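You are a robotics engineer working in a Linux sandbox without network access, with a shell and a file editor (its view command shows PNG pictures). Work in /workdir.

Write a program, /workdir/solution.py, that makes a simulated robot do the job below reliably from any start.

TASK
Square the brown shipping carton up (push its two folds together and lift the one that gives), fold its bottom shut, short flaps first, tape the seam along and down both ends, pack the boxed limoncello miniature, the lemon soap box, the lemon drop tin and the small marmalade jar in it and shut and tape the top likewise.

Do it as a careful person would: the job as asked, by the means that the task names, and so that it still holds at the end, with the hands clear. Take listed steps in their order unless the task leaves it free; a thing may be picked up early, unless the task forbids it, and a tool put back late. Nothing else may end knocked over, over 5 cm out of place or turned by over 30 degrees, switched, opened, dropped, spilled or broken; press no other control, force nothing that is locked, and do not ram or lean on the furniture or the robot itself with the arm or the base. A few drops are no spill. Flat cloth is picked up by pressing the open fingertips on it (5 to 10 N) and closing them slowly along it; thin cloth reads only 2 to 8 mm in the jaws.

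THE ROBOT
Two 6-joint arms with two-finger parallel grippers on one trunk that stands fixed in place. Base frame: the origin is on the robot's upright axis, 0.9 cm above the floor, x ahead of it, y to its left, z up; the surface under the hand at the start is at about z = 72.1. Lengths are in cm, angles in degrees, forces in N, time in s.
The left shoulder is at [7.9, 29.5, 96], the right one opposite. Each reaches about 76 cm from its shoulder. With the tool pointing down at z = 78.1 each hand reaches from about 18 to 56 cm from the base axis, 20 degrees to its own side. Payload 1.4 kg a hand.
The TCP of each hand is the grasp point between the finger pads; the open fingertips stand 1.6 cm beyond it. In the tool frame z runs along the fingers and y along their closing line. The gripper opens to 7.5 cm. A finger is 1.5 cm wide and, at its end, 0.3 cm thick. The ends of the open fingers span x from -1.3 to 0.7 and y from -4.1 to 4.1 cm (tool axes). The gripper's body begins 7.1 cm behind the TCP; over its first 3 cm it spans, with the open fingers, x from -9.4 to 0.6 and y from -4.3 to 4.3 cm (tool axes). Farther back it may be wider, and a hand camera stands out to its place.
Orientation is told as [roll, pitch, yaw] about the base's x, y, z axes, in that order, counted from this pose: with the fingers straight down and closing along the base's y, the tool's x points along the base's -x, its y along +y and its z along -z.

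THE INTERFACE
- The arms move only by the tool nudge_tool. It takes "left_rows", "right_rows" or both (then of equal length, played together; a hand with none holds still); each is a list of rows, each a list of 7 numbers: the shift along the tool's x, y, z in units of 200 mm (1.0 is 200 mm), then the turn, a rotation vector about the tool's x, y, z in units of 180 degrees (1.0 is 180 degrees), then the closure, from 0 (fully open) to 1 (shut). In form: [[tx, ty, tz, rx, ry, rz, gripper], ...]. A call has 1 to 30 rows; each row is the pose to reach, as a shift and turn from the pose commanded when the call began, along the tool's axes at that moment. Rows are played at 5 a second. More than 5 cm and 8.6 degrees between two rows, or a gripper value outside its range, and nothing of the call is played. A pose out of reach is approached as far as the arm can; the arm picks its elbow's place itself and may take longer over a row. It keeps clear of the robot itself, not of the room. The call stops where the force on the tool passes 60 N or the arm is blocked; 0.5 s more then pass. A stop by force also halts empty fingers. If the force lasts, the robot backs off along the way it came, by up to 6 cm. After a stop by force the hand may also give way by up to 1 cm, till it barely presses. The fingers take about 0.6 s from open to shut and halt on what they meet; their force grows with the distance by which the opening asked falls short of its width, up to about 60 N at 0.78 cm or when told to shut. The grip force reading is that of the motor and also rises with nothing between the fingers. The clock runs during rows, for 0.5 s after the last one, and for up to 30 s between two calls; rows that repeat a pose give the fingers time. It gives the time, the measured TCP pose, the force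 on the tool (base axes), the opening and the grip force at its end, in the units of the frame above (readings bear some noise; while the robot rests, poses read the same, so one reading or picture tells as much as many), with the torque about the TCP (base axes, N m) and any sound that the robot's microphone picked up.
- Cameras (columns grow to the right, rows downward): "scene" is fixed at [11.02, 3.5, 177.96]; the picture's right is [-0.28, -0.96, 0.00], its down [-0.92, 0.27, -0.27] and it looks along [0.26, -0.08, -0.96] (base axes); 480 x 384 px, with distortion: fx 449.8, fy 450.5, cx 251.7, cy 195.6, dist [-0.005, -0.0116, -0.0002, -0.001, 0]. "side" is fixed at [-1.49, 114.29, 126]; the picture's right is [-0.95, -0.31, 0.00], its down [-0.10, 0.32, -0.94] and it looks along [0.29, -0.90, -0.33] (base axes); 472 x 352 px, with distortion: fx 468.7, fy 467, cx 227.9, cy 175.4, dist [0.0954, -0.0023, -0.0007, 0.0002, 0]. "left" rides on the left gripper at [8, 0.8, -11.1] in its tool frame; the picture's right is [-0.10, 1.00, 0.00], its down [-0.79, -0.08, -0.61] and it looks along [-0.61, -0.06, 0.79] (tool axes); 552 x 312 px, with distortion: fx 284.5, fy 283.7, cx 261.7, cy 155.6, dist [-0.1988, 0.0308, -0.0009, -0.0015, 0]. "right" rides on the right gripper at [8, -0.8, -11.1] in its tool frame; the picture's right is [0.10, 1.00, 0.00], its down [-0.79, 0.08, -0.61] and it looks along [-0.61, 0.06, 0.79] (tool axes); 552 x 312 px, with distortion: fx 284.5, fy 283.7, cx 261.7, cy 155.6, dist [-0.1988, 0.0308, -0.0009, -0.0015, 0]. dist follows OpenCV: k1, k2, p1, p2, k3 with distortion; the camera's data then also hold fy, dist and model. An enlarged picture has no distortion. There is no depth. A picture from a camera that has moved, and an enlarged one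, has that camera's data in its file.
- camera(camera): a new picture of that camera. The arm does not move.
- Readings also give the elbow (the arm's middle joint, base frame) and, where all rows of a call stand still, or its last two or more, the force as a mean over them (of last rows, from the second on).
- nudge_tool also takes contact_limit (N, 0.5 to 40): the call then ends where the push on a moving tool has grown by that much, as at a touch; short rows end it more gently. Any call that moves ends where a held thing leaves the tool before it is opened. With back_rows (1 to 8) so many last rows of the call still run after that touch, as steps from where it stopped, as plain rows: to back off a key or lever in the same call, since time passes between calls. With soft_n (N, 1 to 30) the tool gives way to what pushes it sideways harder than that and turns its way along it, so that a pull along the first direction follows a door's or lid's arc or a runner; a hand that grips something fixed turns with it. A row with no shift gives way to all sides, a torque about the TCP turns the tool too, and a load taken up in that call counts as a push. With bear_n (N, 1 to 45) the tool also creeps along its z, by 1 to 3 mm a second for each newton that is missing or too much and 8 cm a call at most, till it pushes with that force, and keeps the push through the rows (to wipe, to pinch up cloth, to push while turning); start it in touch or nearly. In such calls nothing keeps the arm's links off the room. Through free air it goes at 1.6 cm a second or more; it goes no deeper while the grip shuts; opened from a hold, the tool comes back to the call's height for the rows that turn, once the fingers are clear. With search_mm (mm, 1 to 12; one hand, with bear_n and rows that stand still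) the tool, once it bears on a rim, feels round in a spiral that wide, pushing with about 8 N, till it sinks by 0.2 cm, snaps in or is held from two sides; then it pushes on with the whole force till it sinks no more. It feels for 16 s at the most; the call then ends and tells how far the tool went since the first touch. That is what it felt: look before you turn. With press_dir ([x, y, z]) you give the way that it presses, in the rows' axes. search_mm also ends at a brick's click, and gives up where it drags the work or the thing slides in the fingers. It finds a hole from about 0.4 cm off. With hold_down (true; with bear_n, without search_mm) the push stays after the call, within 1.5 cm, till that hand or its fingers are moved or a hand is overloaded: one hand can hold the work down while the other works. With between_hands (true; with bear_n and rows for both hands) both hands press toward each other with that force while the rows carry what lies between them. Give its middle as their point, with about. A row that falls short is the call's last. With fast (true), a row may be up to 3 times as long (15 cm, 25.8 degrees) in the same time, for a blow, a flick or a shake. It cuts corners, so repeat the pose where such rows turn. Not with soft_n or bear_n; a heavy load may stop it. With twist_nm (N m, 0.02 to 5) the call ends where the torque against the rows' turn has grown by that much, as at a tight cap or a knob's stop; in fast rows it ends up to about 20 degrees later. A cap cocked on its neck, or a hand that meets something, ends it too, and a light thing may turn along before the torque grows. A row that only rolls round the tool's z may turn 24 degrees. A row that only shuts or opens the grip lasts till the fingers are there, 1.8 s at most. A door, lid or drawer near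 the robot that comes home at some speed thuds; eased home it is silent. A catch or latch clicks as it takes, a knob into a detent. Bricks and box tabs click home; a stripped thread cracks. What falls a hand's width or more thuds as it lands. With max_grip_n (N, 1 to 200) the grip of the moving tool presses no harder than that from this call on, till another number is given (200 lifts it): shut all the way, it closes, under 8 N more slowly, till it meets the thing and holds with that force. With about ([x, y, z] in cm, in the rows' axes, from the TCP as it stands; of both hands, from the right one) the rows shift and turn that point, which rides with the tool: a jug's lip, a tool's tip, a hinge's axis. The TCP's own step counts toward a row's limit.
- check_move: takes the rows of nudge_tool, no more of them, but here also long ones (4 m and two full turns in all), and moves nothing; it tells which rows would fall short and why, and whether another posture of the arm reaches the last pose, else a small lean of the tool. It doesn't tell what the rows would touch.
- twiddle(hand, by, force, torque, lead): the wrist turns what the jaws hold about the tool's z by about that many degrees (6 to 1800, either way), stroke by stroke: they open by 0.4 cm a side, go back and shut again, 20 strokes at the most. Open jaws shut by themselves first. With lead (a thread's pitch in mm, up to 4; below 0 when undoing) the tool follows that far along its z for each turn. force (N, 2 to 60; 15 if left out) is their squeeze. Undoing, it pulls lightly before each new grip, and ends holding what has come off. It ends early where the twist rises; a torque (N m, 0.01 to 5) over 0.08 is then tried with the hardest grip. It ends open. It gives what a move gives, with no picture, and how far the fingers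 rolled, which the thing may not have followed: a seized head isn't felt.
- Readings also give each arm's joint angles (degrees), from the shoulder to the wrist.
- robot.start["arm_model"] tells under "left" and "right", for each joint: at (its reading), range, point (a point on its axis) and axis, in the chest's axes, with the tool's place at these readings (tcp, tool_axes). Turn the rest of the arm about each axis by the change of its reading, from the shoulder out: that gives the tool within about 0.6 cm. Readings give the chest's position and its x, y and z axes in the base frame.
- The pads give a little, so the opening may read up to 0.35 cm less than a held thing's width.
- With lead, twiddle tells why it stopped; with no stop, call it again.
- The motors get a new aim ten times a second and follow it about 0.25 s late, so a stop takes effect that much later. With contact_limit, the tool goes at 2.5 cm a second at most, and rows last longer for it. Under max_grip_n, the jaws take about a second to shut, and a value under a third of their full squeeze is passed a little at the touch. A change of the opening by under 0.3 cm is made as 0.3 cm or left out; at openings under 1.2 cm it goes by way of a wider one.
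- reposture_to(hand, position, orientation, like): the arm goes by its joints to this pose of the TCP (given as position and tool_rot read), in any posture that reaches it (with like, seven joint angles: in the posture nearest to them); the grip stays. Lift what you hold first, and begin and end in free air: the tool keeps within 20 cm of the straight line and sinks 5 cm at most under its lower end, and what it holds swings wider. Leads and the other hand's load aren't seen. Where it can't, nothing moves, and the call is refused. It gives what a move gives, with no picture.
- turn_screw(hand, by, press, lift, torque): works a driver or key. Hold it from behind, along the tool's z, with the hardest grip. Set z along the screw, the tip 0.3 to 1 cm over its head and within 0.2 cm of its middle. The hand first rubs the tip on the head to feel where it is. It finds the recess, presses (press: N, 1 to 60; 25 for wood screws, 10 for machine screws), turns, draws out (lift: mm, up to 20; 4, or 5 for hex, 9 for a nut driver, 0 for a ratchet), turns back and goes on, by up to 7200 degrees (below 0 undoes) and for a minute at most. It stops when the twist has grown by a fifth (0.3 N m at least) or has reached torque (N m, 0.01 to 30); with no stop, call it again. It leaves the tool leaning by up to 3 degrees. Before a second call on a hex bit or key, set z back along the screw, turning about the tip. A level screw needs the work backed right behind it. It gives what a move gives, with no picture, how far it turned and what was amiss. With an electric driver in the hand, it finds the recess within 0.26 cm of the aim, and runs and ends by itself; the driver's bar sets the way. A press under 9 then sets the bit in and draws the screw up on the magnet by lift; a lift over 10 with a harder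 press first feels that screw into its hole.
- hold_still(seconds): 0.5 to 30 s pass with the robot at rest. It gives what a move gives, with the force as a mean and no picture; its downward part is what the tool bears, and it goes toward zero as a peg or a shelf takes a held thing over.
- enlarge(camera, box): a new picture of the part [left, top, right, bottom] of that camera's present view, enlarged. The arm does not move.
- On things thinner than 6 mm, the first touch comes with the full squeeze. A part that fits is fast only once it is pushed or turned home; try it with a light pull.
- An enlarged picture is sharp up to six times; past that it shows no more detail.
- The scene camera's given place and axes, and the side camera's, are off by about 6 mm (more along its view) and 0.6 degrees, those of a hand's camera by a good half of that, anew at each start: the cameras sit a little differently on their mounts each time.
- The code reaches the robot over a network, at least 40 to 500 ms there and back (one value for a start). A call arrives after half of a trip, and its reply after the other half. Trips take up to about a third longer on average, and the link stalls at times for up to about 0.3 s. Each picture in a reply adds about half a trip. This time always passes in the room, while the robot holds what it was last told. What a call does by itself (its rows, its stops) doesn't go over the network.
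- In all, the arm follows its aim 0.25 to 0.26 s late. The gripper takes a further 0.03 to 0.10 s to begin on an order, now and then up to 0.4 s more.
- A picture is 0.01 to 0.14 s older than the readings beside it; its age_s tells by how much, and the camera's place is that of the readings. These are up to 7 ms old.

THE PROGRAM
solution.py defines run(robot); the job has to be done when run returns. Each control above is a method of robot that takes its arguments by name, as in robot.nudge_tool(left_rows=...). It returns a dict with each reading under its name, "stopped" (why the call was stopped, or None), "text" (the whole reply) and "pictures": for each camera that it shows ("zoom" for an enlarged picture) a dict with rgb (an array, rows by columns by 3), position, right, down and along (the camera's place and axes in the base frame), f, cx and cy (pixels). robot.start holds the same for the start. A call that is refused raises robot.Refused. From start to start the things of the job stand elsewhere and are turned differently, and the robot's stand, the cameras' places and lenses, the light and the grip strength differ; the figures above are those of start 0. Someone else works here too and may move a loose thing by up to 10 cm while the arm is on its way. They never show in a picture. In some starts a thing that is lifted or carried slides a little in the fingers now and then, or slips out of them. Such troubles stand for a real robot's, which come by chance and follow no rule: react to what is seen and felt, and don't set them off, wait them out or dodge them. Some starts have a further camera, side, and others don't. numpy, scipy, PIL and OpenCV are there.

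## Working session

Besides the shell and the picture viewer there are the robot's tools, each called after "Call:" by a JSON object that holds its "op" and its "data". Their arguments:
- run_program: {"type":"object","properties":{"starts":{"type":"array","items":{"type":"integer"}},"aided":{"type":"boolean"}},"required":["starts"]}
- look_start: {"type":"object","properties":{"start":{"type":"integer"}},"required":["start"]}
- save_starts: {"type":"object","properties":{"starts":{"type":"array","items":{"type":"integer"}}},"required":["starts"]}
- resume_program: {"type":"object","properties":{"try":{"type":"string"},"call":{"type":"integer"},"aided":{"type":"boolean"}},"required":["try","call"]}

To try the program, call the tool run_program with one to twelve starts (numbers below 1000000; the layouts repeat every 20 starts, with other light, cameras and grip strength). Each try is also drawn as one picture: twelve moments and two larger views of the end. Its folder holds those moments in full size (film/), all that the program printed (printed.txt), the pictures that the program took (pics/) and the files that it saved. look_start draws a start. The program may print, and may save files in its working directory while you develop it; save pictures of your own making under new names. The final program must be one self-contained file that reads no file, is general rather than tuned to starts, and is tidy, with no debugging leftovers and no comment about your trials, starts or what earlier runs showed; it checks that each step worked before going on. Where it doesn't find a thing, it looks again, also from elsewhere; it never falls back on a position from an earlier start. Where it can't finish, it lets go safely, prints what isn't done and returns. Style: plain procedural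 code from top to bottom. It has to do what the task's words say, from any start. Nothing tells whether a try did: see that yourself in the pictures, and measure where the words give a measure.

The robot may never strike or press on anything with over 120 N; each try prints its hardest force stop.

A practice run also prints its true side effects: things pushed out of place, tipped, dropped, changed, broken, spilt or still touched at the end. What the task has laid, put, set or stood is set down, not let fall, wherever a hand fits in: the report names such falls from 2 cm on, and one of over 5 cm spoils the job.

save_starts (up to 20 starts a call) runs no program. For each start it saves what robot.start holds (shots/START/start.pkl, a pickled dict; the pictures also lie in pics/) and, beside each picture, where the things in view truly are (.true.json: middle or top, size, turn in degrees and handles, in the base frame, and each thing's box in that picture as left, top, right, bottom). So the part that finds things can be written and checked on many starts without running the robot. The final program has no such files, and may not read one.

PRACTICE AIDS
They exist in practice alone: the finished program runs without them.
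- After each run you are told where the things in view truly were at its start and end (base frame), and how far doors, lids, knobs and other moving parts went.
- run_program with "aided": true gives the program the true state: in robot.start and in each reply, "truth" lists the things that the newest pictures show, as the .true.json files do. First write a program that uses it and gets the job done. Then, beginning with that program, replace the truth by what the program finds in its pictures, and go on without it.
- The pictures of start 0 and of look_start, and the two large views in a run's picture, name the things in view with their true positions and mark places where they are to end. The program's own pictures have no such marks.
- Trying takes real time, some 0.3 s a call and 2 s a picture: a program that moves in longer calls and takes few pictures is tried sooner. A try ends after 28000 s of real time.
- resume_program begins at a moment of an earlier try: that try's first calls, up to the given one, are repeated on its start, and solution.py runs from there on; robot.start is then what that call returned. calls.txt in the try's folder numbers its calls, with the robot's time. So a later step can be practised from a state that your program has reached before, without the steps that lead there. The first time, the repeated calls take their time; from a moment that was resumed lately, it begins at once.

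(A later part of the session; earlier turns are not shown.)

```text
truly, at the end (base frame, cm): brown shipping carton middle [47.0, -19.9, 78.7], turned -50.0 degrees; brown shipping carton inside top [41.1, -24.8, 74.3], turned -50.0 degrees; lemon soap box middle [37.1, -21.5, 75.9], turned -51.0 degrees; lemon drop tin middle [37.9, -21.6, 79.1], turned -168.0 degrees; small marmalade jar middle [41.4, -26.9, 76.0], turned -117.0 degrees; brown shipping carton back top flap middle [38.3, -27.4, 83.9], turned to 90.3 degrees (shut 90.0, open 0.0); brown shipping carton right top flap middle [45.9, -30.5, 83.5], turned to 90.0 degrees (shut 90.0, open 0.0); brown shipping carton back wall middle [35.3, -29.8, 78.9], turned to 90.7 degrees (shut 90.0, open 0.0); brown shipping carton left top flap middle [36.5, -19.1, 83.5], turned to 90.0 degrees (shut 90.0, open 0.0); brown shipping carton front top flap middle [44.1, -22.3, 83.8], turned to 90.3 degrees (shut 90.0, open 0.0)
truly, parts that move: brown shipping carton left bottom flap turns from 90 (shut) to 0 (open) degrees: 0 at the start, -0.2 to 159.9 on the way, 89.7 at the end; brown shipping carton front bottom flap turns from 90 (shut) to 0 (open) degrees: 0 at the start, -1.7 to 90.3 on the way, 89.6 at the end; brown shipping carton left wall turns from 90 (shut) to 0 (open) degrees: 2 at the start, 2 to 135 on the way, 89.3 at the end; brown shipping carton back bottom flap turns from 90 (shut) to 0 (open) degrees: 0 at the start, -2.6 to 89.6 on the way, 89.6 at the end; brown shipping carton back wall turns from 90 (shut) to 0 (open) degrees: 178 at the start, 45 to 178 on the way, 90.7 at the end; brown shipping carton right bottom flap turns from 90 (shut) to 0 (open) degrees: -0 at the start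, -6.3 to 157.9 on the way, 89.7 at the end; brown shipping carton left top flap turns from 90 (shut) to 0 (open) degrees: 0 at the start, -51.9 to 110.1 on the way, 90 at the end; brown shipping carton front top flap turns from 90 (shut) to 0 (open) degrees: 0 at the start, -1.7 to 90.3 on the way, 90.3 at the end
[ WARN:0@1802.332] global loadsave.cpp:1063 imwrite_ Unsupported depth image for selected encoder is fallbacked to CV_8U.
Trouble: the carton gives way to the tape gun
The carton is packed, and taped at both ends.

start 122: the program ran to its end; ended at 558 s after 210 calls; force stops 0; side effects: none; picture: runs/110_start122/film.png
truly, at the start (base frame, cm): brown shipping carton middle [34.8, -30.1, 72.5], turned -95.0 degrees; boxed limoncello miniature middle [58.3, -7.5, 75.1], turned 59.0 degrees; brown shipping carton inside top [30.3, -29.8, 80.2], turned -95.0 degrees; lemon soap box middle [64.9, -11.8, 74.7], turned 59.0 degrees; lemon drop tin middle [47.7, -5.9, 74.6], turned 56.0 degrees; small marmalade jar middle [52.9, 1.9, 75.1], turned 56.0 degrees; brown shipping carton back wall middle [33.5, -45.1, 73.4], turned to 178.0 degrees (shut 90.0, open 0.0); brown shipping carton back bottom flap middle [24.6, -44.3, 73.4], turned to 0.0 degrees (shut 90.0, open 0.0); brown shipping carton front bottom flap middle [25.9, -29.4, 72.5], turned to 0.0 degrees (shut 90.0, open 0.0); brown shipping carton left wall middle [35.1, -26.6, 73.2], turned to 2.0 degrees (shut 90.0, open 0.0); brown shipping carton left bottom flap middle [26.6, -25.9, 73.2], turned to 0.0 degrees (shut 90.0, open 0.0); brown shipping carton back top flap middle [42.3, -45.8, 73.4], turned to 0.0 degrees (shut 90.0, open 0.0); brown shipping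 carton front top flap middle [43.6, -30.9, 72.5], turned to 0.0 degrees (shut 90.0, open 0.0); terracotta tile middle [54.9, 40.3, 72.8], turned 78.0 degrees; brown shipping carton left top flap middle [43.5, -27.4, 73.2], turned to 0.0 degrees (shut 90.0, open 0.0); folded blue t-shirt middle [73.6, 35.2, 77.5], turned -102.0 degrees
truly, at the end (base frame, cm): brown shipping carton middle [45.1, -26.9, 72.6], turned -123.0 degrees; boxed limoncello miniature middle [58.3, -7.5, 75.1], turned 59.0 degrees; brown shipping carton inside top [41.4, -24.5, 80.2], turned -123.0 degrees; lemon soap box middle [64.9, -11.8, 74.7], turned 59.0 degrees; lemon drop tin middle [47.7, -5.9, 74.6], turned 56.0 degrees; small marmalade jar middle [52.9, 1.9, 75.1], turned 56.0 degrees; brown shipping carton back bottom flap middle [30.9, -32.5, 81.4], turned to 0.0 degrees (shut 90.0, open 0.0); brown shipping carton back wall middle [38.4, -37.3, 81.3], turned to 145.9 degrees (shut 90.0, open 0.0); brown shipping carton back top flap middle [45.9, -42.1, 81.3], turned to 0.5 degrees (shut 90.0, open 0.0); brown shipping carton right bottom flap middle [28.6, -36.8, 76.8], turned to -0.0 degrees (shut 90.0, open 0.0)
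truly, parts that move: brown shipping carton back wall turns from 90 (shut) to 0 (open) degrees: 178 at the start, 90.9 to 178 on the way, 145.9 at the end; brown shipping carton back bottom flap turns from 90 (shut) to 0 (open) degrees: 0 at the start, 0 to 0 on the way, 0 at the end; brown shipping carton front bottom flap turns from 90 (shut) to 0 (open) degrees: 0 at the start, -0.7 to 0 on the way, -0.5 at the end; brown shipping carton left wall turns from 90 (shut) to 0 (open) degrees: 2 at the start, 2 to 89.1 on the way, 34.1 at the end; brown shipping carton left bottom flap turns from 90 (shut) to 0 (open) degrees: 0 at the start, -1.4 to 0 on the way, -1.4 at the end; brown shipping carton back top flap turns from 90 (shut) to 0 (open) degrees: 0 at the start, 0 to 0.5 on the way, 0.5 at the end; brown shipping carton front top flap turns from 90 (shut) to 0 (open) degrees: 0 at the start, 0 to 1 on the way, 1 at the end; brown shipping carton left top flap turns from 90 (shut) to 0 (open) degrees: 0 at the start, 0 to 0 on the way, 0 at the end
Trouble: a hand met something
Trouble: a hand met something
Trouble: a hand met something
Trouble: a hand met something
Trouble: a hand met something
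Not done: square the carton, fold the bottom shut, tape the bottom, pack the goods, fold the top shut, tape the top, put the tape gun back

start 124: the program ran to its end; ended at 2416 s after 1099 calls; force stops 0; side effects: none; picture: runs/110_start124/film.png
truly, at the start (base frame, cm): brown shipping carton middle [44.4, -10.2, 73.2], turned -69.0 degrees; boxed limoncello miniature middle [47.5, 25.9, 75.8], turned 169.0 degrees; brown shipping carton inside top [40.2, -11.8, 80.9], turned -69.0 degrees; lemon soap box middle [49.3, 33.6, 75.4], turned 169.0 degrees; lemon drop tin middle [49.8, 15.3, 75.4], turned 166.0 degrees; small marmalade jar middle [40.5, 17.5, 75.8], turned 166.0 degrees; brown shipping carton left bottom flap middle [35.2, -10.0, 73.8], turned to 0.0 degrees (shut 90.0, open 0.0); brown shipping carton front bottom flap middle [36.1, -13.4, 73.2], turned to 0.0 degrees (shut 90.0, open 0.0); brown shipping carton left wall middle [43.1, -6.9, 73.8], turned to 2.0 degrees (shut 90.0, open 0.0); brown shipping carton left top flap middle [51.0, -3.8, 73.8], turned to 0.0 degrees (shut 90.0, open 0.0); terracotta tile middle [30.6, 65.3, 73.4], turned -77.0 degrees; brown shipping carton front top flap middle [52.6, -6.9, 73.2], turned to 0.0 degrees (shut 90.0, open 0.0); brown shipping carton back bottom flap middle [41.6, -27.4, 74.1], turned to 0.0 degrees (shut 90.0, open 0.0); brown shipping carton back wall middle [49.9, -24.1, 74.1], turned to 178.0 degrees (shut 90.0, open 0.0); brown shipping carton right bottom flap middle [43.2, -30.5, 73.4], turned to -0.0 degrees (shut 90.0, open 0.0); brown shipping carton back top flap middle [58.1, -20.9, 74.1], turned to 0.0 degrees (shut 90.0, open 0.0)
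truly, at the end (base frame, cm): brown shipping carton middle [53.6, -6.1, 78.2], turned -42.0 degrees; boxed limoncello miniature middle [50.3, -6.6, 75.6], turned -40.0 degrees; brown shipping carton inside top [48.5, -11.8, 73.8], turned -42.0 degrees; lemon soap box middle [43.8, -9.4, 75.3], turned 138.0 degrees; small marmalade jar middle [49.3, -14.4, 75.5], turned 131.0 degrees
truly, parts that move: brown shipping carton left bottom flap turns from 90 (shut) to 0 (open) degrees: 0 at the start, -0.7 to 154.7 on the way, 89.7 at the end; brown shipping carton front bottom flap turns from 90 (shut) to 0 (open) degrees: 0 at the start, -5.5 to 90.3 on the way, 90 at the end; brown shipping carton left wall turns from 90 (shut) to 0 (open) degrees: 2 at the start, 2 to 135 on the way, 87.6 at the end; brown shipping carton left top flap turns from 90 (shut) to 0 (open) degrees: 0 at the start, -56.5 to 110.4 on the way, 90 at the end; brown shipping carton front top flap turns from 90 (shut) to 0 (open) degrees: 0 at the start, -2 to 90.3 on the way, 90.3 at the end; brown shipping carton back bottom flap turns from 90 (shut) to 0 (open) degrees: 0 at the start, -5.8 to 90.3 on the way, 90 at the end; brown shipping carton back wall turns from 90 (shut) to 0 (open) degrees: 178 at the start, 45 to 178 on the way, 92.4 at the end; brown shipping carton right bottom flap turns from 90 (shut) to 0 (open) degrees: -0 at the start, -6.2 to 156.7 on the way, 89.7 at the end
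[ WARN:0@1675.993] global loadsave.cpp:1063 imwrite_ Unsupported depth image for selected encoder is fallbacked to CV_8U.
The carton is packed, and taped at both ends.

start 125: the program ran to its end; ended at 2073 s after 1166 calls; force stops 0; side effects: none; picture: runs/110_start125/film.png
truly, at the start (base frame, cm): brown shipping carton middle [37.1, -18.7, 72.6], turned -70.0 degrees; boxed limoncello miniature middle [50.4, 20.4, 75.1], turned -143.0 degrees; brown shipping carton inside top [32.9, -20.2, 80.2], turned -70.0 degrees; lemon soap box middle [45.8, 27.2, 74.7], turned -143.0 degrees; lemon drop tin middle [59.7, 14.4, 74.6], turned -146.0 degrees; small marmalade jar middle [52.6, 9.6, 75.2], turned -146.0 degrees; terracotta tile middle [44.6, 61.1, 72.8], turned -98.0 degrees; brown shipping carton left bottom flap middle [27.9, -18.3, 73.2], turned to 0.0 degrees (shut 90.0, open 0.0); brown shipping carton front bottom flap middle [28.8, -21.7, 72.6], turned to 0.0 degrees (shut 90.0, open 0.0); brown shipping carton left wall middle [35.9, -15.4, 73.2], turned to 2.0 degrees (shut 90.0, open 0.0); brown shipping carton back bottom flap middle [33.9, -35.8, 73.5], turned to 0.0 degrees (shut 90.0, open 0.0); brown shipping carton back wall middle [42.3, -32.8, 73.5], turned to 178.0 degrees (shut 90.0, open 0.0); brown shipping carton left top flap middle [43.9, -12.5, 73.2], turned to 0.0 degrees (shut 90.0, open 0.0); brown shipping carton front top flap middle [45.5, -15.6, 72.6], turned to 0.0 degrees (shut 90.0, open 0.0); folded blue t-shirt middle [63.7, 57.4, 77.5], turned -98.0 degrees; brown shipping carton back top flap middle [50.6, -29.7, 73.5], turned to 0.0 degrees (shut 90.0, open 0.0)
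truly, at the end (base frame, cm): brown shipping carton middle [53.7, -6.3, 77.6], turned -42.0 degrees; boxed limoncello miniature middle [50.5, -6.9, 74.9], turned 142.0 degrees; brown shipping carton inside top [48.6, -12.0, 73.2], turned -42.0 degrees; lemon soap box middle [43.7, -9.6, 74.6], turned 138.0 degrees; lemon drop tin middle [44.3, -9.5, 77.5], turned -21.0 degrees; small marmalade jar middle [48.5, -14.1, 74.8], turned -56.0 degrees
truly, parts that move: brown shipping carton left bottom flap turns from 90 (shut) to 0 (open) degrees: 0 at the start, -0.3 to 157.5 on the way, 89.7 at the end; brown shipping carton front bottom flap turns from 90 (shut) to 0 (open) degrees: 0 at the start, -5.2 to 90.3 on the way, 90 at the end; brown shipping carton left wall turns from 90 (shut) to 0 (open) degrees: 2 at the start, 2 to 135 on the way, 87.6 at the end; brown shipping carton back bottom flap turns from 90 (shut) to 0 (open) degrees: 0 at the start, -5.8 to 90.3 on the way, 90 at the end; brown shipping carton back wall turns from 90 (shut) to 0 (open) degrees: 178 at the start, 45 to 178 on the way, 92.4 at the end; brown shipping carton left top flap turns from 90 (shut) to 0 (open) degrees: 0 at the start, -59.8 to 113.7 on the way, 90 at the end; brown shipping carton front top flap turns from 90 (shut) to 0 (open) degrees: 0 at the start, -3.2 to 90.3 on the way, 90.3 at the end; brown shipping carton back top flap turns from 90 (shut) to 0 (open) degrees: 0 at the start, -2.2 to 90.3 on the way, 90.3 at the end
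[ WARN:0@1602.620] global loadsave.cpp:1063 imwrite_ Unsupported depth image for selected encoder is fallbacked to CV_8U.
The carton is packed, and taped at both ends.

start 126: the program ran to its end; ended at 2210 s after 1075 calls; force stops 0; side effects: none; picture: runs/110_start126/film.png
truly, at the start (base frame, cm): brown shipping carton middle [39.4, -16.5, 72.9], turned -81.0 degrees; boxed limoncello miniature middle [44.5, 16.3, 75.5], turned -146.0 degrees; brown shipping carton inside top [35.0, -17.1, 80.6], turned -81.0 degrees; lemon soap box middle [39.8, 23.9, 75.1], turned -146.0 degrees; lemon drop tin middle [54.1, 9.4, 74.9], turned -149.0 degrees; small marmalade jar middle [46.3, 4.6, 75.7], turned -149.0 degrees; brown shipping carton back bottom flap middle [32.9, -32.6, 73.8], turned to 0.0 degrees (shut 90.0, open 0.0); brown shipping carton back wall middle [41.6, -31.3, 73.8], turned to 178.0 degrees (shut 90.0, open 0.0); brown shipping carton front bottom flap middle [30.6, -17.8, 72.9], turned to 0.0 degrees (shut 90.0, open 0.0); brown shipping carton left bottom flap middle [30.4, -14.3, 73.6], turned to 0.0 degrees (shut 90.0, open 0.0); brown shipping carton left wall middle [38.8, -13.0, 73.6], turned to 2.0 degrees (shut 90.0, open 0.0); terracotta tile middle [45.5, 58.8, 73.2], turned -92.0 degrees; brown shipping carton back top flap middle [50.4, -29.9, 73.8], turned to 0.0 degrees (shut 90.0, open 0.0); brown shipping carton front top flap middle [48.1, -15.1, 72.9], turned to 0.0 degrees (shut 90.0, open 0.0); brown shipping carton left top flap middle [47.2, -11.7, 73.6], turned to 0.0 degrees (shut 90.0, open 0.0); brown shipping carton right top flap middle [50.6, -33.5, 73.2], turned to -0.0 degrees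 (shut 90.0, open 0.0)
truly, at the end (base frame, cm): brown shipping carton middle [53.2, -11.7, 78.0], turned -46.0 degrees; boxed limoncello miniature middle [50.2, -12.1, 75.5], turned 137.0 degrees; brown shipping carton inside top [47.7, -17.0, 73.5], turned -46.0 degrees; lemon soap box middle [43.0, -13.9, 75.0], turned -48.0 degrees; lemon drop tin middle [43.3, -14.3, 78.0], turned -151.0 degrees; small marmalade jar middle [47.8, -19.0, 75.5], turned 163.0 degrees; brown shipping carton back top flap middle [45.1, -19.9, 83.0], turned to 90.3 degrees (shut 90.0, open 0.0)
truly, parts that move: brown shipping carton back bottom flap turns from 90 (shut) to 0 (open) degrees: 0 at the start, -3.2 to 90.3 on the way, 90 at the end; brown shipping carton back wall turns from 90 (shut) to 0 (open) degrees: 178 at the start, 45 to 178 on the way, 91.3 at the end; brown shipping carton front bottom flap turns from 90 (shut) to 0 (open) degrees: 0 at the start, -2.9 to 90.3 on the way, 90 at the end; brown shipping carton left bottom flap turns from 90 (shut) to 0 (open) degrees: 0 at the start, -0.9 to 154.4 on the way, 89.7 at the end; brown shipping carton left wall turns from 90 (shut) to 0 (open) degrees: 2 at the start, 2 to 135 on the way, 88.7 at the end; brown shipping carton back top flap turns from 90 (shut) to 0 (open) degrees: 0 at the start, -6.2 to 90.3 on the way, 90.3 at the end; brown shipping carton front top flap turns from 90 (shut) to 0 (open) degrees: 0 at the start, -2.5 to 90.3 on the way, 90.3 at the end; brown shipping carton left top flap turns from 90 (shut) to 0 (open) degrees: 0 at the start, -51.9 to 110.4 on the way, 90 at the end
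[ WARN:0@1508.233] global loadsave.cpp:1063 imwrite_ Unsupported depth image for selected encoder is fallbacked to CV_8U.
The carton is packed, and taped at both ends.

start 131: the program ran to its end; ended at 2120 s after 1230 calls; force stops 0; side effects: none; picture: runs/110_start131/film.png
truly, at the start (base frame, cm): brown shipping carton middle [42.8, -16.1, 72.9], turned -102.0 degrees; boxed limoncello miniature middle [59.7, 12.3, 75.3], turned 71.0 degrees; brown shipping carton inside top [38.4, -15.2, 80.5], turned -102.0 degrees; lemon soap box middle [68.0, 9.0, 74.9], turned 71.0 degrees; lemon drop tin middle [47.7, 12.3, 75.0], turned 68.0 degrees; small marmalade jar middle [51.2, 20.7, 75.5], turned 68.0 degrees; terracotta tile middle [45.1, 60.3, 73.1], turned -89.0 degrees; brown shipping carton left bottom flap middle [35.2, -10.9, 73.5], turned to 0.0 degrees (shut 90.0, open 0.0); brown shipping carton front bottom flap middle [34.1, -14.3, 72.9], turned to 0.0 degrees (shut 90.0, open 0.0); brown shipping carton back bottom flap middle [31.0, -29.0, 73.8], turned to 0.0 degrees (shut 90.0, open 0.0); brown shipping carton left wall middle [43.5, -12.7, 73.5], turned to 2.0 degrees (shut 90.0, open 0.0); brown shipping carton back wall middle [39.7, -30.8, 73.8], turned to 178.0 degrees (shut 90.0, open 0.0); folded blue t-shirt middle [64.6, 59.7, 77.8], turned -89.0 degrees; folded blue t-shirt middle [64.7, 59.2, 75.8], turned -88.0 degrees; brown shipping carton left top flap middle [51.8, -14.4, 73.5], turned to 0.0 degrees (shut 90.0, open 0.0); brown shipping carton front top flap middle [51.5, -18.0, 72.9], turned to 0.0 degrees (shut 90.0, open 0.0)
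truly, at the end (base frame, cm): brown shipping carton middle [53.6, -6.1, 77.9], turned -42.0 degrees; boxed limoncello miniature middle [50.4, -7.2, 75.1], turned 142.0 degrees; brown shipping carton inside top [48.4, -11.8, 73.5], turned -42.0 degrees; lemon soap box middle [43.7, -9.5, 74.8], turned -41.0 degrees; lemon drop tin middle [44.5, -10.1, 77.7], turned 137.0 degrees; small marmalade jar middle [48.7, -13.9, 75.2], turned 161.0 degrees
truly, parts that move: brown shipping carton left bottom flap turns from 90 (shut) to 0 (open) degrees: 0 at the start, -0.2 to 155.9 on the way, 89.7 at the end; brown shipping carton front bottom flap turns from 90 (shut) to 0 (open) degrees: 0 at the start, -4.4 to 90.3 on the way, 90 at the end; brown shipping carton back bottom flap turns from 90 (shut) to 0 (open) degrees: 0 at the start, -4.7 to 90.3 on the way, 90 at the end; brown shipping carton left wall turns from 90 (shut) to 0 (open) degrees: 2 at the start, 2 to 135 on the way, 87.5 at the end; brown shipping carton back wall turns from 90 (shut) to 0 (open) degrees: 178 at the start, 45 to 178 on the way, 92.5 at the end; brown shipping carton left top flap turns from 90 (shut) to 0 (open) degrees: 0 at the start, -55.4 to 110.7 on the way, 90 at the end; brown shipping carton front top flap turns from 90 (shut) to 0 (open) degrees: 0 at the start, -2.8 to 90.3 on the way, 90.3 at the end; brown shipping carton back top flap turns from 90 (shut) to 0 (open) degrees: 0 at the start, -5.5 to 90.3 on the way, 90.3 at the end
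[ WARN:0@1460.718] global loadsave.cpp:1063 imwrite_ Unsupported depth image for selected encoder is fallbacked to CV_8U.
The carton is packed, and taped at both ends.
```

```bash
cd /workdir; tail -22 runs/110_start122/log.txt | cut -c1-260; echo; tail -32 runs/110_start137/log.txt | cut -c1-220; echo; grep -A22 "CHECKPOINT 6" runs/110_start128/log.txt | cut -c1-200
```

```text
[141] push_folds: (41 -32 -117) a34  sh0.87 | a34 
   [143] left hand out of reach, approached as far as the arm can: row 22 (row 22: the arm would meet the robot's body; short by 0.8 cm and 1.0 degrees)
Trouble: a hand met something
   FAILED [144] play:361 < move:382 < overbend:1379 < square_up:1398
[154] take_stock: (41 -33 -119) a34  sh0.79 | a34 
   [156] left hand out of reach, approached as far as the arm can: row 24 (row 24: the arm would meet the robot's body; short by 0.8 cm and 1.0 degrees)
Trouble: a hand met something
   FAILED [157] play:361 < move:382 < overbend:1379 < square_up:1398
[167] take_stock: (41 -33 -120) a34  sh0.81 | a34 
   [169] left hand out of reach, approached as far as the arm can: row 21 (row 21: the arm would meet the robot's body; short by 0.3 cm and 0.0 degrees)
Trouble: a hand met something
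   FAILED [170] play:361 < move:382 < overbend:1379 < square_up:1398
[180] take_stock: (41 -33 -122) a34  sh0.80 | a34 
   [184] left hand out of reach, approached as far as the arm can: row 9 (row 9: the arm would meet the robot's body; short by 0.3 cm and 1.0 degrees)
Trouble: a hand met something
   FAILED [186] play:361 < move:382 < overbend:1382 < square_up:1398
[197] take_stock: (41 -32 -122) a34  sh0.85 | a34 
   [199] left hand out of reach, approached as far as the arm can: row 23 (row 23: the arm would meet the robot's body; short by 0.8 cm and 1.0 degrees)
Trouble: a hand met something
   FAILED [200] play:361 < move:382 < overbend:1379 < square_up:1398
[210] take_stock: (41 -32 -123) a34  sh0.80 | a34 
Not done: square the carton, fold the bottom shut, tape the bottom, pack the goods, fold the top shut, tape the top, put the tape gun back

   limoncello left take 0.3 put 2.0 pitch -6
   limoncello right take -0.5 put 1.6 pitch -24
   close limoncello 0.72 (-0.2 -0.2) 3
   grip 5.97/8 at l (-0.59 -1.22 2.71)(3 1 28) [890] pack_thing: (41 -23 -75) a88  sh0.64 | a88 
   limoncello right take -1.9 put -0.1 pitch -12
   limoncello left take 1.3 put 2.0 pitch 6
   limoncello right take -0.7 put 1.6 pitch -24
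   close limoncello 0.76 (-0.2 -0.1) 0
   grip 5.09/7 at l (-1.13 -1.72 2.86)(3 -3 35) [909] pack_thing: (41 -23 -75) a88  sh0.64 | a88 
   limoncello right take -2.9 put -4.1 pitch -36
   limoncello left take 0.0 put 2.0 pitch 12
   limoncello right take -2.2 put -0.1 pitch -42
   close limoncello 0.72 (-0.2 -0.1) 3
   grip 5.85/3 at l (-1.45 -1.75 2.71)(2 -3 18) [928] pack_thing: (41 -23 -75) a88  sh0.63 | a88 
   limoncello right take -6.1 put -4.1 pitch -36
   limoncello left take -3.0 put 2.0 pitch 18
   limoncello right take -6.1 put 0.5 pitch -36
   shove limoncello left 5.1 (2.3 -5.5) 0
   unreachable ('(19.3 23.1 79.6)', '(-6 33 131 53 75 79)', '28')
Trouble: the left hand cannot reach where it should go
   FAILED [932] within_reach:265 < play:343 < travel:540 < shove:2286 < pack_thing:2322 < pack_goods:2343
[940] take_stock: (41 -23 -75) a88 (0 -30 -2 -28) sh0.65 | a88 bt=-1 ft=0 lt=-28 rt=-28
[941] pack_thing: (41 -23 -75) a88  sh0.64 | a88 
   limoncello right take -6.1 put -4.0 pitch -36
   limoncello left take -3.0 put 2.0 pitch 18
   limoncello right take -6.1 put 0.5 pitch -36
   shove limoncello left 5.1 (2.3 -5.5) 0
   unreachable ('(19.3 23.1 79.6)', '(-6 33 131 53 75 79)', '28')
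Trouble: the left hand cannot reach where it should go
   FAILED [945] within_reach:265 < play:343 < travel:540 < shove:2286 < pack_thing:2322 < pack_goods:2343
[953] take_stock: (41 -23 -75) a88 (0 -31 -2 -28) sh0.64 | a88 bt=-1 ft=0 lt=-28 rt=-28
Not done: pack the goods, fold the top shut, tape the top, put the tape gun back

CHECKPOINT 6 call 940 clock 1850.2
   close gun 0.68 (0.2 -0.3) 0
   gun grip 2.18
   hold 2.9 share 0.84 aim 12.9 real 5.5 (44 42 84 14 83 -9)
   hold 2.7 share 1.00 aim 7.1 real 5.4 (25 58 64 31 34 -28)
   [989] heard: snap
   tape 4 9 2 True 26 6.3
   [996] stopped in row 4 (right hand): the held thing left the tool; the commanded pose is now the measured one
Trouble: a thing slipped out of the right hand
   FAILED [997] check_loads:336 < play:362 < move:382 < lay_gun:1916 < tape_end:2138
[1006] take_stock: (48 -14 -44) a87  sh0.66 | a88 ft=48
   seek gun scene 0.36 (42.4 -52.5 72.2) 40 0.0 6
   seek gun right 0.57 (49.4 -64.0 72.2) -16 5.0 6
   seam (0.3 0.4 0.4 0.5 0.5 0.5 0.6 0.6 0.6)
CHECKPOINT 7 call 1020 clock 2029.5
   seek gun scene 0.35 (45.9 -63.8 72.2) -15 0.0 6
   seek gun right 0.34 (45.8 -53.7 72.2) 36 3.0 6
   seek gun right 0.37 (44.9 -52.7 72.2) 28 5.0 6
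   seek gun right 0.35 (55.3 -57.8 72.2) -27 0.0 6
Trouble: the gun is not to be seen
   FAILED [1031] seek:1077 < see_thing:1082 < put_gun_back:1904
[1039] take_stock: (48 -14 -44) a87  sh0.65 | a88 
   seek gun scene 0.35 (52.4 -57.2 72.2) -9 0.0 6
```

```bash
cd /workdir && wc -l src/*.py && cat src/base.py
```

```text
   417 src/base.py
    96 src/close.py
   230 src/dev.py
   121 src/find.py
   411 src/handle.py
    76 src/main.py
   201 src/pack.py
   178 src/plan.py
   191 src/see.py
    95 src/spot.py
   224 src/square.py
   169 src/survey.py
   232 src/tape.py
  2641 total
import itertools
import math

import cv2
import numpy as np
from scipy import ndimage, optimize
from scipy.spatial.transform import Rotation

HANDS = ('left', 'right')
SIDE = {'left': 1.0, 'right': -1.0}
FEET = {hand: np.array([6, 30 * SIDE[hand], 96]) for hand in HANDS}
UP = np.array([0.0, 0.0, 1.0])
FINGERS_DOWN = np.diag([-1.0, 1.0, -1.0])
FULL_GAP, BENCH_HEIGHT = 7.5, 72.6
S = {}


class Failed(Exception):
    """A step could not be done."""


class Slipped(Failed):
    """What a hand held has left it."""


# ---------------------------------------------------------------- poses

def vec(*a):
    return np.array(a, float)


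def unit(v):
    v = np.asarray(v, float)
    return v / (np.linalg.norm(v) + 1e-12)


def rot(axis, degrees):
    return cv2.Rodrigues(unit(axis) * math.radians(degrees))[0]


def rotvec(R):
    return np.degrees(Rotation.from_matrix(R).as_rotvec())


def from_rotvec(v):
    return cv2.Rodrigues(np.radians(np.asarray(v, float)))[0]


def pose(p=(0, 0, 0), R=np.eye(3)):
    """A 4 x 4 pose, or a stack of them."""
    T = np.zeros(np.broadcast_shapes(np.shape(p)[:-1], np.shape(R)[:-2]) + (4, 4))
    T[..., :3, :3], T[..., :3, 3], T[..., 3, 3] = R, p, 1
    return T


def inv(T):
    return pose(-T[:3, :3].T @ T[:3, 3], T[:3, :3].T)


def at(T, p):
    return np.asarray(p, float) @ T[:3, :3].T + T[:3, 3]


def shifted(T, d):
    return pose(T[:3, 3] + d, T[:3, :3])


def turned(T, point, axis, degrees):
    R = rot(axis, degrees)
    return pose(point + R @ (T[:3, 3] - point), R @ T[:3, :3])


def axes(z, x):
    """Rotation whose z is given and whose x is as near as possible to the given one."""
    z = unit(z)
    x = unit(np.asarray(x, float) - z * np.dot(x, z))
    return np.column_stack([x, np.cross(z, x), z])


def down(yaw=0.0):
    return rot(UP, yaw) @ FINGERS_DOWN


def heading(v):
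    return math.degrees(math.atan2(v[1], v[0]))


def toward(degrees):
    return vec(math.cos(math.radians(degrees)), math.sin(math.radians(degrees)), 0)


def wrap(a, period=360.0):
    return (a + period / 2) % period - period / 2


def between(A, B, t):
    return pose(A[:3, 3] * (1 - t) + B[:3, 3] * t, A[:3, :3] @ from_rotvec(t * rotvec(A[:3, :3].T @ B[:3, :3])))


def apart(A, B):
    return np.linalg.norm(A[:3, 3] - B[:3, 3]), np.linalg.norm(rotvec(A[:3, :3].T @ B[:3, :3]))


# ---------------------------------------------------------------- the arms

JOINT_RANGE = np.array([[-148, 173], [-88, 118], [24, 175], [-88, 88], [2, 178], [-118, 118]], float)
UPPER_ARM, FOREARM, ELBOW_OFFSET, WRIST_LINK = 26.4, 25.22, 13.76, 7.4
JOINT_STIFFNESS = vec(80, 80, 80, 10, 10, 10)
MOST_LAG, MOST_GIVE = vec(4, 4, 4, 12, 12, 8), 32
TIP = vec(0.5, 0, 1.6)
SAG = vec(0, 0.8, 0.6, 4.8, 4.4, 0)
WRIST_IN_TOOL = vec(-4.4, 0, -16.63)


def solve_arm(hand, T):
    """Joint angles, the least room to a joint's end (degrees) and points of the arm, for one tool pose or many."""
    side, foot = SIDE[hand], FEET[hand] + S['shifts'][hand]
    x, y, z = T[..., :3, 0], T[..., :3, 1], T[..., :3, 2]
    wrist = T[..., :3, 3] + T[..., :3, :3] @ WRIST_IN_TOOL
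    azimuth = np.arctan2(wrist[..., 1] - foot[1], wrist[..., 0] - foot[0])
    out = np.stack([np.cos(azimuth), np.sin(azimuth), 0 * azimuth], -1)
    across = np.stack([-out[..., 1], out[..., 0], out[..., 2]], -1)

    def way(angle):
        return out * np.sin(angle)[..., None] + UP * np.cos(angle)[..., None]

    lean = np.arcsin(np.clip((z * across).sum(-1), -1, 1))
    pitch = np.arctan2((z * out).sum(-1), z[..., 2]) % (2 * math.pi)
    shoulder = foot + 2 * out
    bend = wrist - WRIST_LINK * way(pitch)
    r, h = ((bend - shoulder) * out).sum(-1), bend[..., 2] - foot[2]
    span = np.hypot(r, h)
    knee = np.arccos(np.clip((span ** 2 - UPPER_ARM ** 2 - FOREARM ** 2) / (2 * UPPER_ARM * FOREARM), -1, 1))
    lift = np.arctan2(r, h) - np.arctan2(FOREARM * np.sin(knee), UPPER_ARM + FOREARM * np.cos(knee))
    back = way(pitch + math.pi / 2)
    roll = np.arctan2((back * y).sum(-1), (back * x).sum(-1))
    knee = knee + math.radians(ELBOW_OFFSET)
    q = np.degrees(np.stack([-side * azimuth, lift, knee, pitch - lift - knee, math.pi / 2 + side * lean, side * roll], -1))
    ends = JOINT_RANGE + np.abs(S['offsets'][hand])[:, None] * (1, -1)
    room = np.minimum(np.minimum(q - ends[:, 0], ends[:, 1] - q).min(-1), 6 * (UPPER_ARM + FOREARM - span))
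    elbow = shoulder + UPPER_ARM * way(lift)
    crook = elbow + 6 * way(lift + knee - math.pi / 2) + 3 * way(lift + knee)
    return q, room, np.stack([shoulder, elbow, crook, bend, bend - 5.5 * back, wrist - 6 * back, wrist], -2)


ARM_CHAIN = np.array([(1 - t) * np.eye(7)[a] + t * np.eye(7)[b] for a, b, ts in (
    (0, 1, (0.4, 0.6, 0.8, 1)), (2, 3, (0, 0.2, 0.4, 0.6, 0.8, 1)), (4, 5, (0.3, 1)), (5, 6, (1,))) for t in ts])
ARM_RADII = vec(3.8, 3.8, 4, 4.8, 4.2, 3.6, 3.4, 3.4, 3.6, 4.2, 3, 3.7, 3.5)
PLATE = (pose((4, 0, 82.2)), vec(12, 42, 3.3))


FINGER = np.array([(0.45, 1.4, 0.2), (0.3, 0, 0.3), (-1, 0, 0.3), (-1.8, -0.9, 0.4), (0.1, -1.8, 0.55), (-2.6, -1.8, 0.55), (-0.1, -2.8, 0.7),
                   (-3.6, -2.8, 0.7), (-0.3, -3.8, 0.9), (-2.3, -3.8, 0.9), (-4.6, -3.8, 0.9), (-6.3, -5, 1), (-0.5, -6, 1.2), (-3, -6, 1.2),
                   (-5.6, -6, 1.2), (-8.2, -6.2, 1.2)])
PALM = 2 * len(FINGER)


def hand_balls(hand, opening):
    """Balls (tool frame, with radius) that cover the hand: the fingers from their tips on, then from PALM on the rest."""
    balls = [(x, s * (opening / 2 + 0.8 * r), z, r) for x, z, r in FINGER for s in (1, -1)]
    balls += [(x, y, -7.8, 1.2) for x in (-0.5, -4.4, -8.3) for y in (-3.4, 0, 3.4)]
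    balls += [(-4.4, 0, -10.5, 3.1), (-4.4, 0, -13.5, 3.1), (-8, 0, -9.8, 1.6)]
    balls += [(x, 0.8 * SIDE[hand], -12.4, r) for x, r in ((1, 0.9), (3.5, 0.9), (6, 0.9), (9, 2.0))]
    return np.array(balls)


def arm_balls(hand, T, opening, held=None):
    """Room to the joints' ends, and middles and radii of balls that cover hand, load and arm."""
    _, room, points = solve_arm(hand, T)
    local = hand_balls(hand, opening)
    if held is not None:
        local = np.vstack([local, held])
    middles = local[:, :3] @ np.swapaxes(T[..., :3, :3], -1, -2) + T[..., None, :3, 3]
    return room, np.concatenate([middles, ARM_CHAIN @ points], -2), np.r_[local[:, 3], ARM_RADII]


def ball_distances(a, b):
    return np.sqrt(np.abs((a ** 2).sum(-1)[..., None] + (b ** 2).sum(-1)[..., None, :] - 2 * a @ np.swapaxes(b, -1, -2).copy()))


def arms_apart(left, right):
    (_, ours, radii), (_, theirs, _) = arm_balls('left', left, S['gap']['left']), arm_balls('right', right, S['gap']['right'])
    return (ball_distances(ours, theirs) - radii - radii[:, None]).min((-2, -1))


def box_distance(points, box):
    """How far points are outside a box (pose, half sizes); inside it, below zero."""
    T = np.asarray(box[0], points.dtype)[..., None, :3, :]
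    x, y, z = (points[..., k] - T[..., k, 3] for k in range(3))
    a, b, c = (np.abs(x * T[..., 0, k] + y * T[..., 1, k] + z * T[..., 2, k]) - float(box[1][k]) for k in range(3))
    return np.sqrt(np.maximum(a, 0) ** 2 + np.maximum(b, 0) ** 2 + np.maximum(c, 0) ** 2) + np.minimum(np.maximum(np.maximum(a, b), c), 0)


def tool_pose(hand, q):
    """The tool pose at these joint angles, for one set or many."""
    side = SIDE[hand]
    q = np.radians(q)[..., None]
    out = np.cos(q[..., 0, :]) * vec(1, 0, 0) - side * np.sin(q[..., 0, :]) * vec(0, 1, 0)
    across = np.cross(UP, out)
    upper, fore, link = [out * np.sin(a) + UP * np.cos(a) for a in (
        q[..., 1, :], q[..., 1:3, :].sum(-2) - math.radians(ELBOW_OFFSET), q[..., 1:4, :].sum(-2))]
    wrist = FEET[hand] + S['shifts'][hand] + 2 * out + UPPER_ARM * upper + FOREARM * fore + WRIST_LINK * link
    z = link * np.sin(q[..., 4, :]) - side * across * np.cos(q[..., 4, :])
    back = np.cross(across, link)
    x = back * np.cos(q[..., 5, :]) - side * np.cross(z, back) * np.sin(q[..., 5, :])
    R = np.stack([x, np.cross(z, x), z], -1)
    return pose(wrist - R @ WRIST_IN_TOOL, R)


def eased(hand, T):
    """The poses, with the fingers tilted away from the shoulder as far as it takes to reach them with room to spare."""
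    out = (T[..., :3, 3] - FEET[hand]) * vec(1, 1, 0)
    axis = np.cross(out, UP) / np.linalg.norm(out, axis=-1, keepdims=True)
    for _ in range(5):
        tilt = np.clip(0.5 * (9 - solve_arm(hand, T)[1]), 0, 6)[..., None] * axis
        T = pose(T[..., :3, 3], Rotation.from_rotvec(tilt.reshape(-1, 3), degrees=True).as_matrix().reshape(T[..., :3, :3].shape) @ T[..., :3, :3])
    return T


def jacobian(hand, q, point):
    """How far a point of the tool moves (m) for a radian of each joint."""
    T = tool_pose(hand, q[..., None, :] + np.eye(7, 6) * math.degrees(1e-3))
    places = T[..., :3, :3] @ point + T[..., :3, 3]
    return (places[..., :6, :] - places[..., 6:, :]) * 10


def joint_errors(hand, q):
    """How far the joints truly are from what their motors read: by their offsets and by the weight of the hand."""
    return S['offsets'][hand] - SAG * jacobian(hand, q, vec(-3, 0, -10))[..., 2]


def corrected(hand, T):
    """The true pose for one that the motors read."""
    q = solve_arm(hand, pose(S['shifts'][hand]) @ T)[0]
    return tool_pose(hand, q + joint_errors(hand, q))


def as_read(hand, T):
    """What the motors read at a true pose."""
    q = solve_arm(hand, T)[0]
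    return pose(-S['shifts'][hand]) @ tool_pose(hand, q - joint_errors(hand, q))


def within_range(hand, q):
    return tool_pose(hand, np.clip(q, *(JOINT_RANGE + (np.abs(S['offsets'][hand]) + 2)[:, None] * (1, -1)).T))


def off_plate(hand, T):
    _, middles, radii = arm_balls(hand, T, S['gap'][hand])
    return (box_distance(middles, PLATE) - radii).min(-1) >= 1.8


def reachable(hand, T):
    return (solve_arm(hand, T)[1] >= 1) & off_plate(hand, T)


def within_reach(hand, path):
    """The nearest poses that the arm can take."""
    T = np.array(path)
    for k in range(7):
        T[:, :3, 3] += np.outer(~off_plate(hand, T), (0.5 * (k > 2), 0, 0.5))
        T = within_range(hand, solve_arm(hand, T)[0])
    if np.abs(T - path).max() > 4 or not reachable(hand, T).all():
        print('   unreachable', *[(fm(T[:3, 3]), fm(solve_arm(hand, T)[0], 0), '%.0f' % solve_arm(hand, T)[1]) for T in path if not reachable(hand, T)][-1:])  #dev
        raise Failed('the %s hand cannot reach where it should go' % hand)
    return T


def utmost(hand, T, *pushes):
    """The aim under which the soft arm, held at T, exerts as much as it can of these (force, point of the tool) pairs; and that share."""
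    q = solve_arm(hand, T)[0]
    give = np.degrees(sum(jacobian(hand, q, point) @ push for push, point in pushes) / JOINT_STIFFNESS)
    whole = np.linalg.norm([give[..., 1:4].sum(-1), np.abs(give[..., 0]) + np.abs(give[..., 4]), give[..., 5]], axis=0)
    share = MOST_GIVE / np.maximum(np.maximum(whole, 1.3 * np.abs(give).max(-1)), MOST_GIVE)
    while True:
        aim = within_range(hand, q + share[..., None] * give)
        too_much = (share > 0) & ~reachable(hand, aim)
        if not too_much.any():
            return aim, share
        share = np.maximum(share - 0.1 * too_much, 0)


def pressing(hand, T, *pushes):
    return utmost(hand, T, *pushes)[0]


def note(reply):
    """Keeps the readings of a reply."""
    if 'left_position' in reply:
        S['reading'] = reply
    S['heard'] = S.get('heard', '') + str(reply.get('heard') or '')
    return reply


def read_pose(hand):
    r = S['reading']
    turn = Rotation.from_euler('xyz', r[hand + '_tool_rot'], degrees=True).as_matrix()
    return pose(r[hand + '_position'], turn @ FINGERS_DOWN)


def measured(hand):
    return corrected(hand, read_pose(hand))


def gap(hand):
    return S['reading'][hand + '_finger_gap']


def grip_force(hand):
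    return S['reading'][hand + '_finger_force']


def falls_short(reply):
    return 'short by' in reply['text']


def take_bearings(hand):
    """Makes the pose that a hand is in its commanded pose."""
    S['aim'][hand], S['sent'][hand] = measured(hand), read_pose(hand)
    try:
        note(S['robot'].reposture_to(hand=hand, position=S['reading'][hand + '_position'], orientation=S['reading'][hand + '_tool_rot']))
    except S['robot'].Refused as refusal:
        print('The', hand, 'arm stays as it is:', refusal)


def load_missing(hand):
    return S['held'][hand] is not None and min(gap(hand), grip_force(hand)) < 1.2


def check_loads():
    """A thing that has only settled in the fingers is gripped again after a moment; otherwise it has slipped out."""
    for hand in filter(load_missing, HANDS):
        note(S['robot'].hold_still(seconds=1.5))
        if load_missing(hand):
            S['held'][hand] = None
            raise Slipped('a thing slipped out of the %s hand' % hand)


def play(paths, gaps=None, **options):
    """Plays tool poses (base frame, five a second)."""
    count = max(len(p) for p in paths.values())
    gaps = {hand: (gaps or {}).get(hand, S['gap'][hand]) for hand in paths}
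    paths = {hand: within_reach(hand, path)[np.minimum(np.arange(count), len(path) - 1)] for hand, path in paths.items()}
    for first in range(0, count, 30):
        aims, rows = {hand: path[first:first + 30] for hand, path in paths.items()}, {}
        for hand, aim in aims.items():
            steps = inv(S['sent'][hand]) @ as_read(hand, aim)
            closure = np.full(len(aim), np.clip(1 - gaps[hand] / FULL_GAP, 0, 1))
            rows[hand + '_rows'] = np.column_stack([steps[:, :3, 3] / 20, rotvec(steps[:, :3, :3]) / 180, closure]).tolist()
        if arms_apart(*(aims.get(hand, S['aim'][hand]) for hand in HANDS)).min() < 8 and falls_short(S['robot'].check_move(**rows)):
            raise Failed('the arms would meet')
        for hand, aim in aims.items():
            S['aim'][hand], S['sent'][hand], S['gap'][hand] = aim[-1], as_read(hand, aim[-1]), gaps[hand]
        reply = note(S['robot'].nudge_tool(**rows, **options))
        if reply['stopped'] or falls_short(reply):
            for hand in paths:
                S['aim'][hand], S['sent'][hand] = measured(hand), read_pose(hand)
                if not reply['stopped']:
                    take_bearings(hand)
            if 'left the tool' not in reply['text']:
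                raise Failed('a hand met something')
            check_loads()
            done = first + min(np.linalg.norm(aim - S['aim'][hand], axis=(1, 2)).argmin() for hand, aim in aims.items())
            return move(wait=2, **{hand: list(path[done:]) for hand, path in paths.items()})
        check_loads()


def move(speed=15.0, turn_speed=40.0, gaps=None, wait=0, options=None, **goals):
    """Takes one hand or both together along straight lines through the given poses."""
    goals = {hand: g if isinstance(g, list) else [g] for hand, g in goals.items()}
    paths = {hand: [] for hand in goals}
    last = {hand: S['aim'][hand] for hand in goals}
    for k in range(max(len(g) for g in goals.values())):
        ends = {hand: g[min(k, len(g) - 1)] for hand, g in goals.items()}
        lengths = [apart(last[hand], ends[hand]) for hand in goals]
        n = max(1, *(math.ceil(max(d * 5 / speed, a * 5 / turn_speed) - 1e-6) for d, a in lengths))
        for hand in goals:
            paths[hand] += [between(last[hand], ends[hand], (i + 1) / n) for i in range(n)]
        last = ends
    for hand in goals:
        paths[hand] += [last[hand]] * wait
    play(paths, gaps, **(options or {}))


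def follow(speed=6.0, **paths):
    """Goes through the poses one by one, each time aiming ahead by as much as the soft joints last fell short."""
    lag = {hand: np.zeros(6) for hand in paths}
    for step in zip(*paths.values()):
        move(speed, **{hand: within_range(hand, solve_arm(hand, T)[0] + lag[hand]) for hand, T in zip(paths, step)})
        for hand in paths:
            lag[hand] = np.clip(solve_arm(hand, S['aim'][hand])[0] - solve_arm(hand, measured(hand))[0], -MOST_LAG, MOST_LAG)


def grip(wait=3, options=None, **gaps):
    play({hand: [S['aim'][hand]] * wait for hand in gaps}, gaps, **(options or {}))


def release(hand, opening, way_out):
    """Lets the arm go slack, so that it won't jump, then opens the jaws and draws the hand away."""
    move(speed=6, **{hand: between(S['aim'][hand], measured(hand), 0.8)})
    S['held'][hand] = None
    grip(**{hand: min(opening, FULL_GAP)})
    move(speed=8, options={'max_grip_n': 200}, **{hand: list(way_out)})


def begin(robot):
    S.clear()
    S['robot'] = robot
    note(robot.start)
    S['offsets'], S['shifts'] = dict.fromkeys(HANDS, np.zeros(6)), dict.fromkeys(HANDS, np.zeros(3))
    S['mounts'] = {camera: np.eye(4) for camera in HANDS + ('scene',)}
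    S['sent'] = {hand: read_pose(hand) for hand in HANDS}
    S['aim'] = {hand: measured(hand) for hand in HANDS}
    S['gap'] = {hand: FULL_GAP for hand in HANDS}
    S['held'] = {hand: None for hand in HANDS}
    S.update(things={}, poses={}, sizes={}, folds={}, table=BENCH_HEIGHT, taped=None, slippery=False)
```

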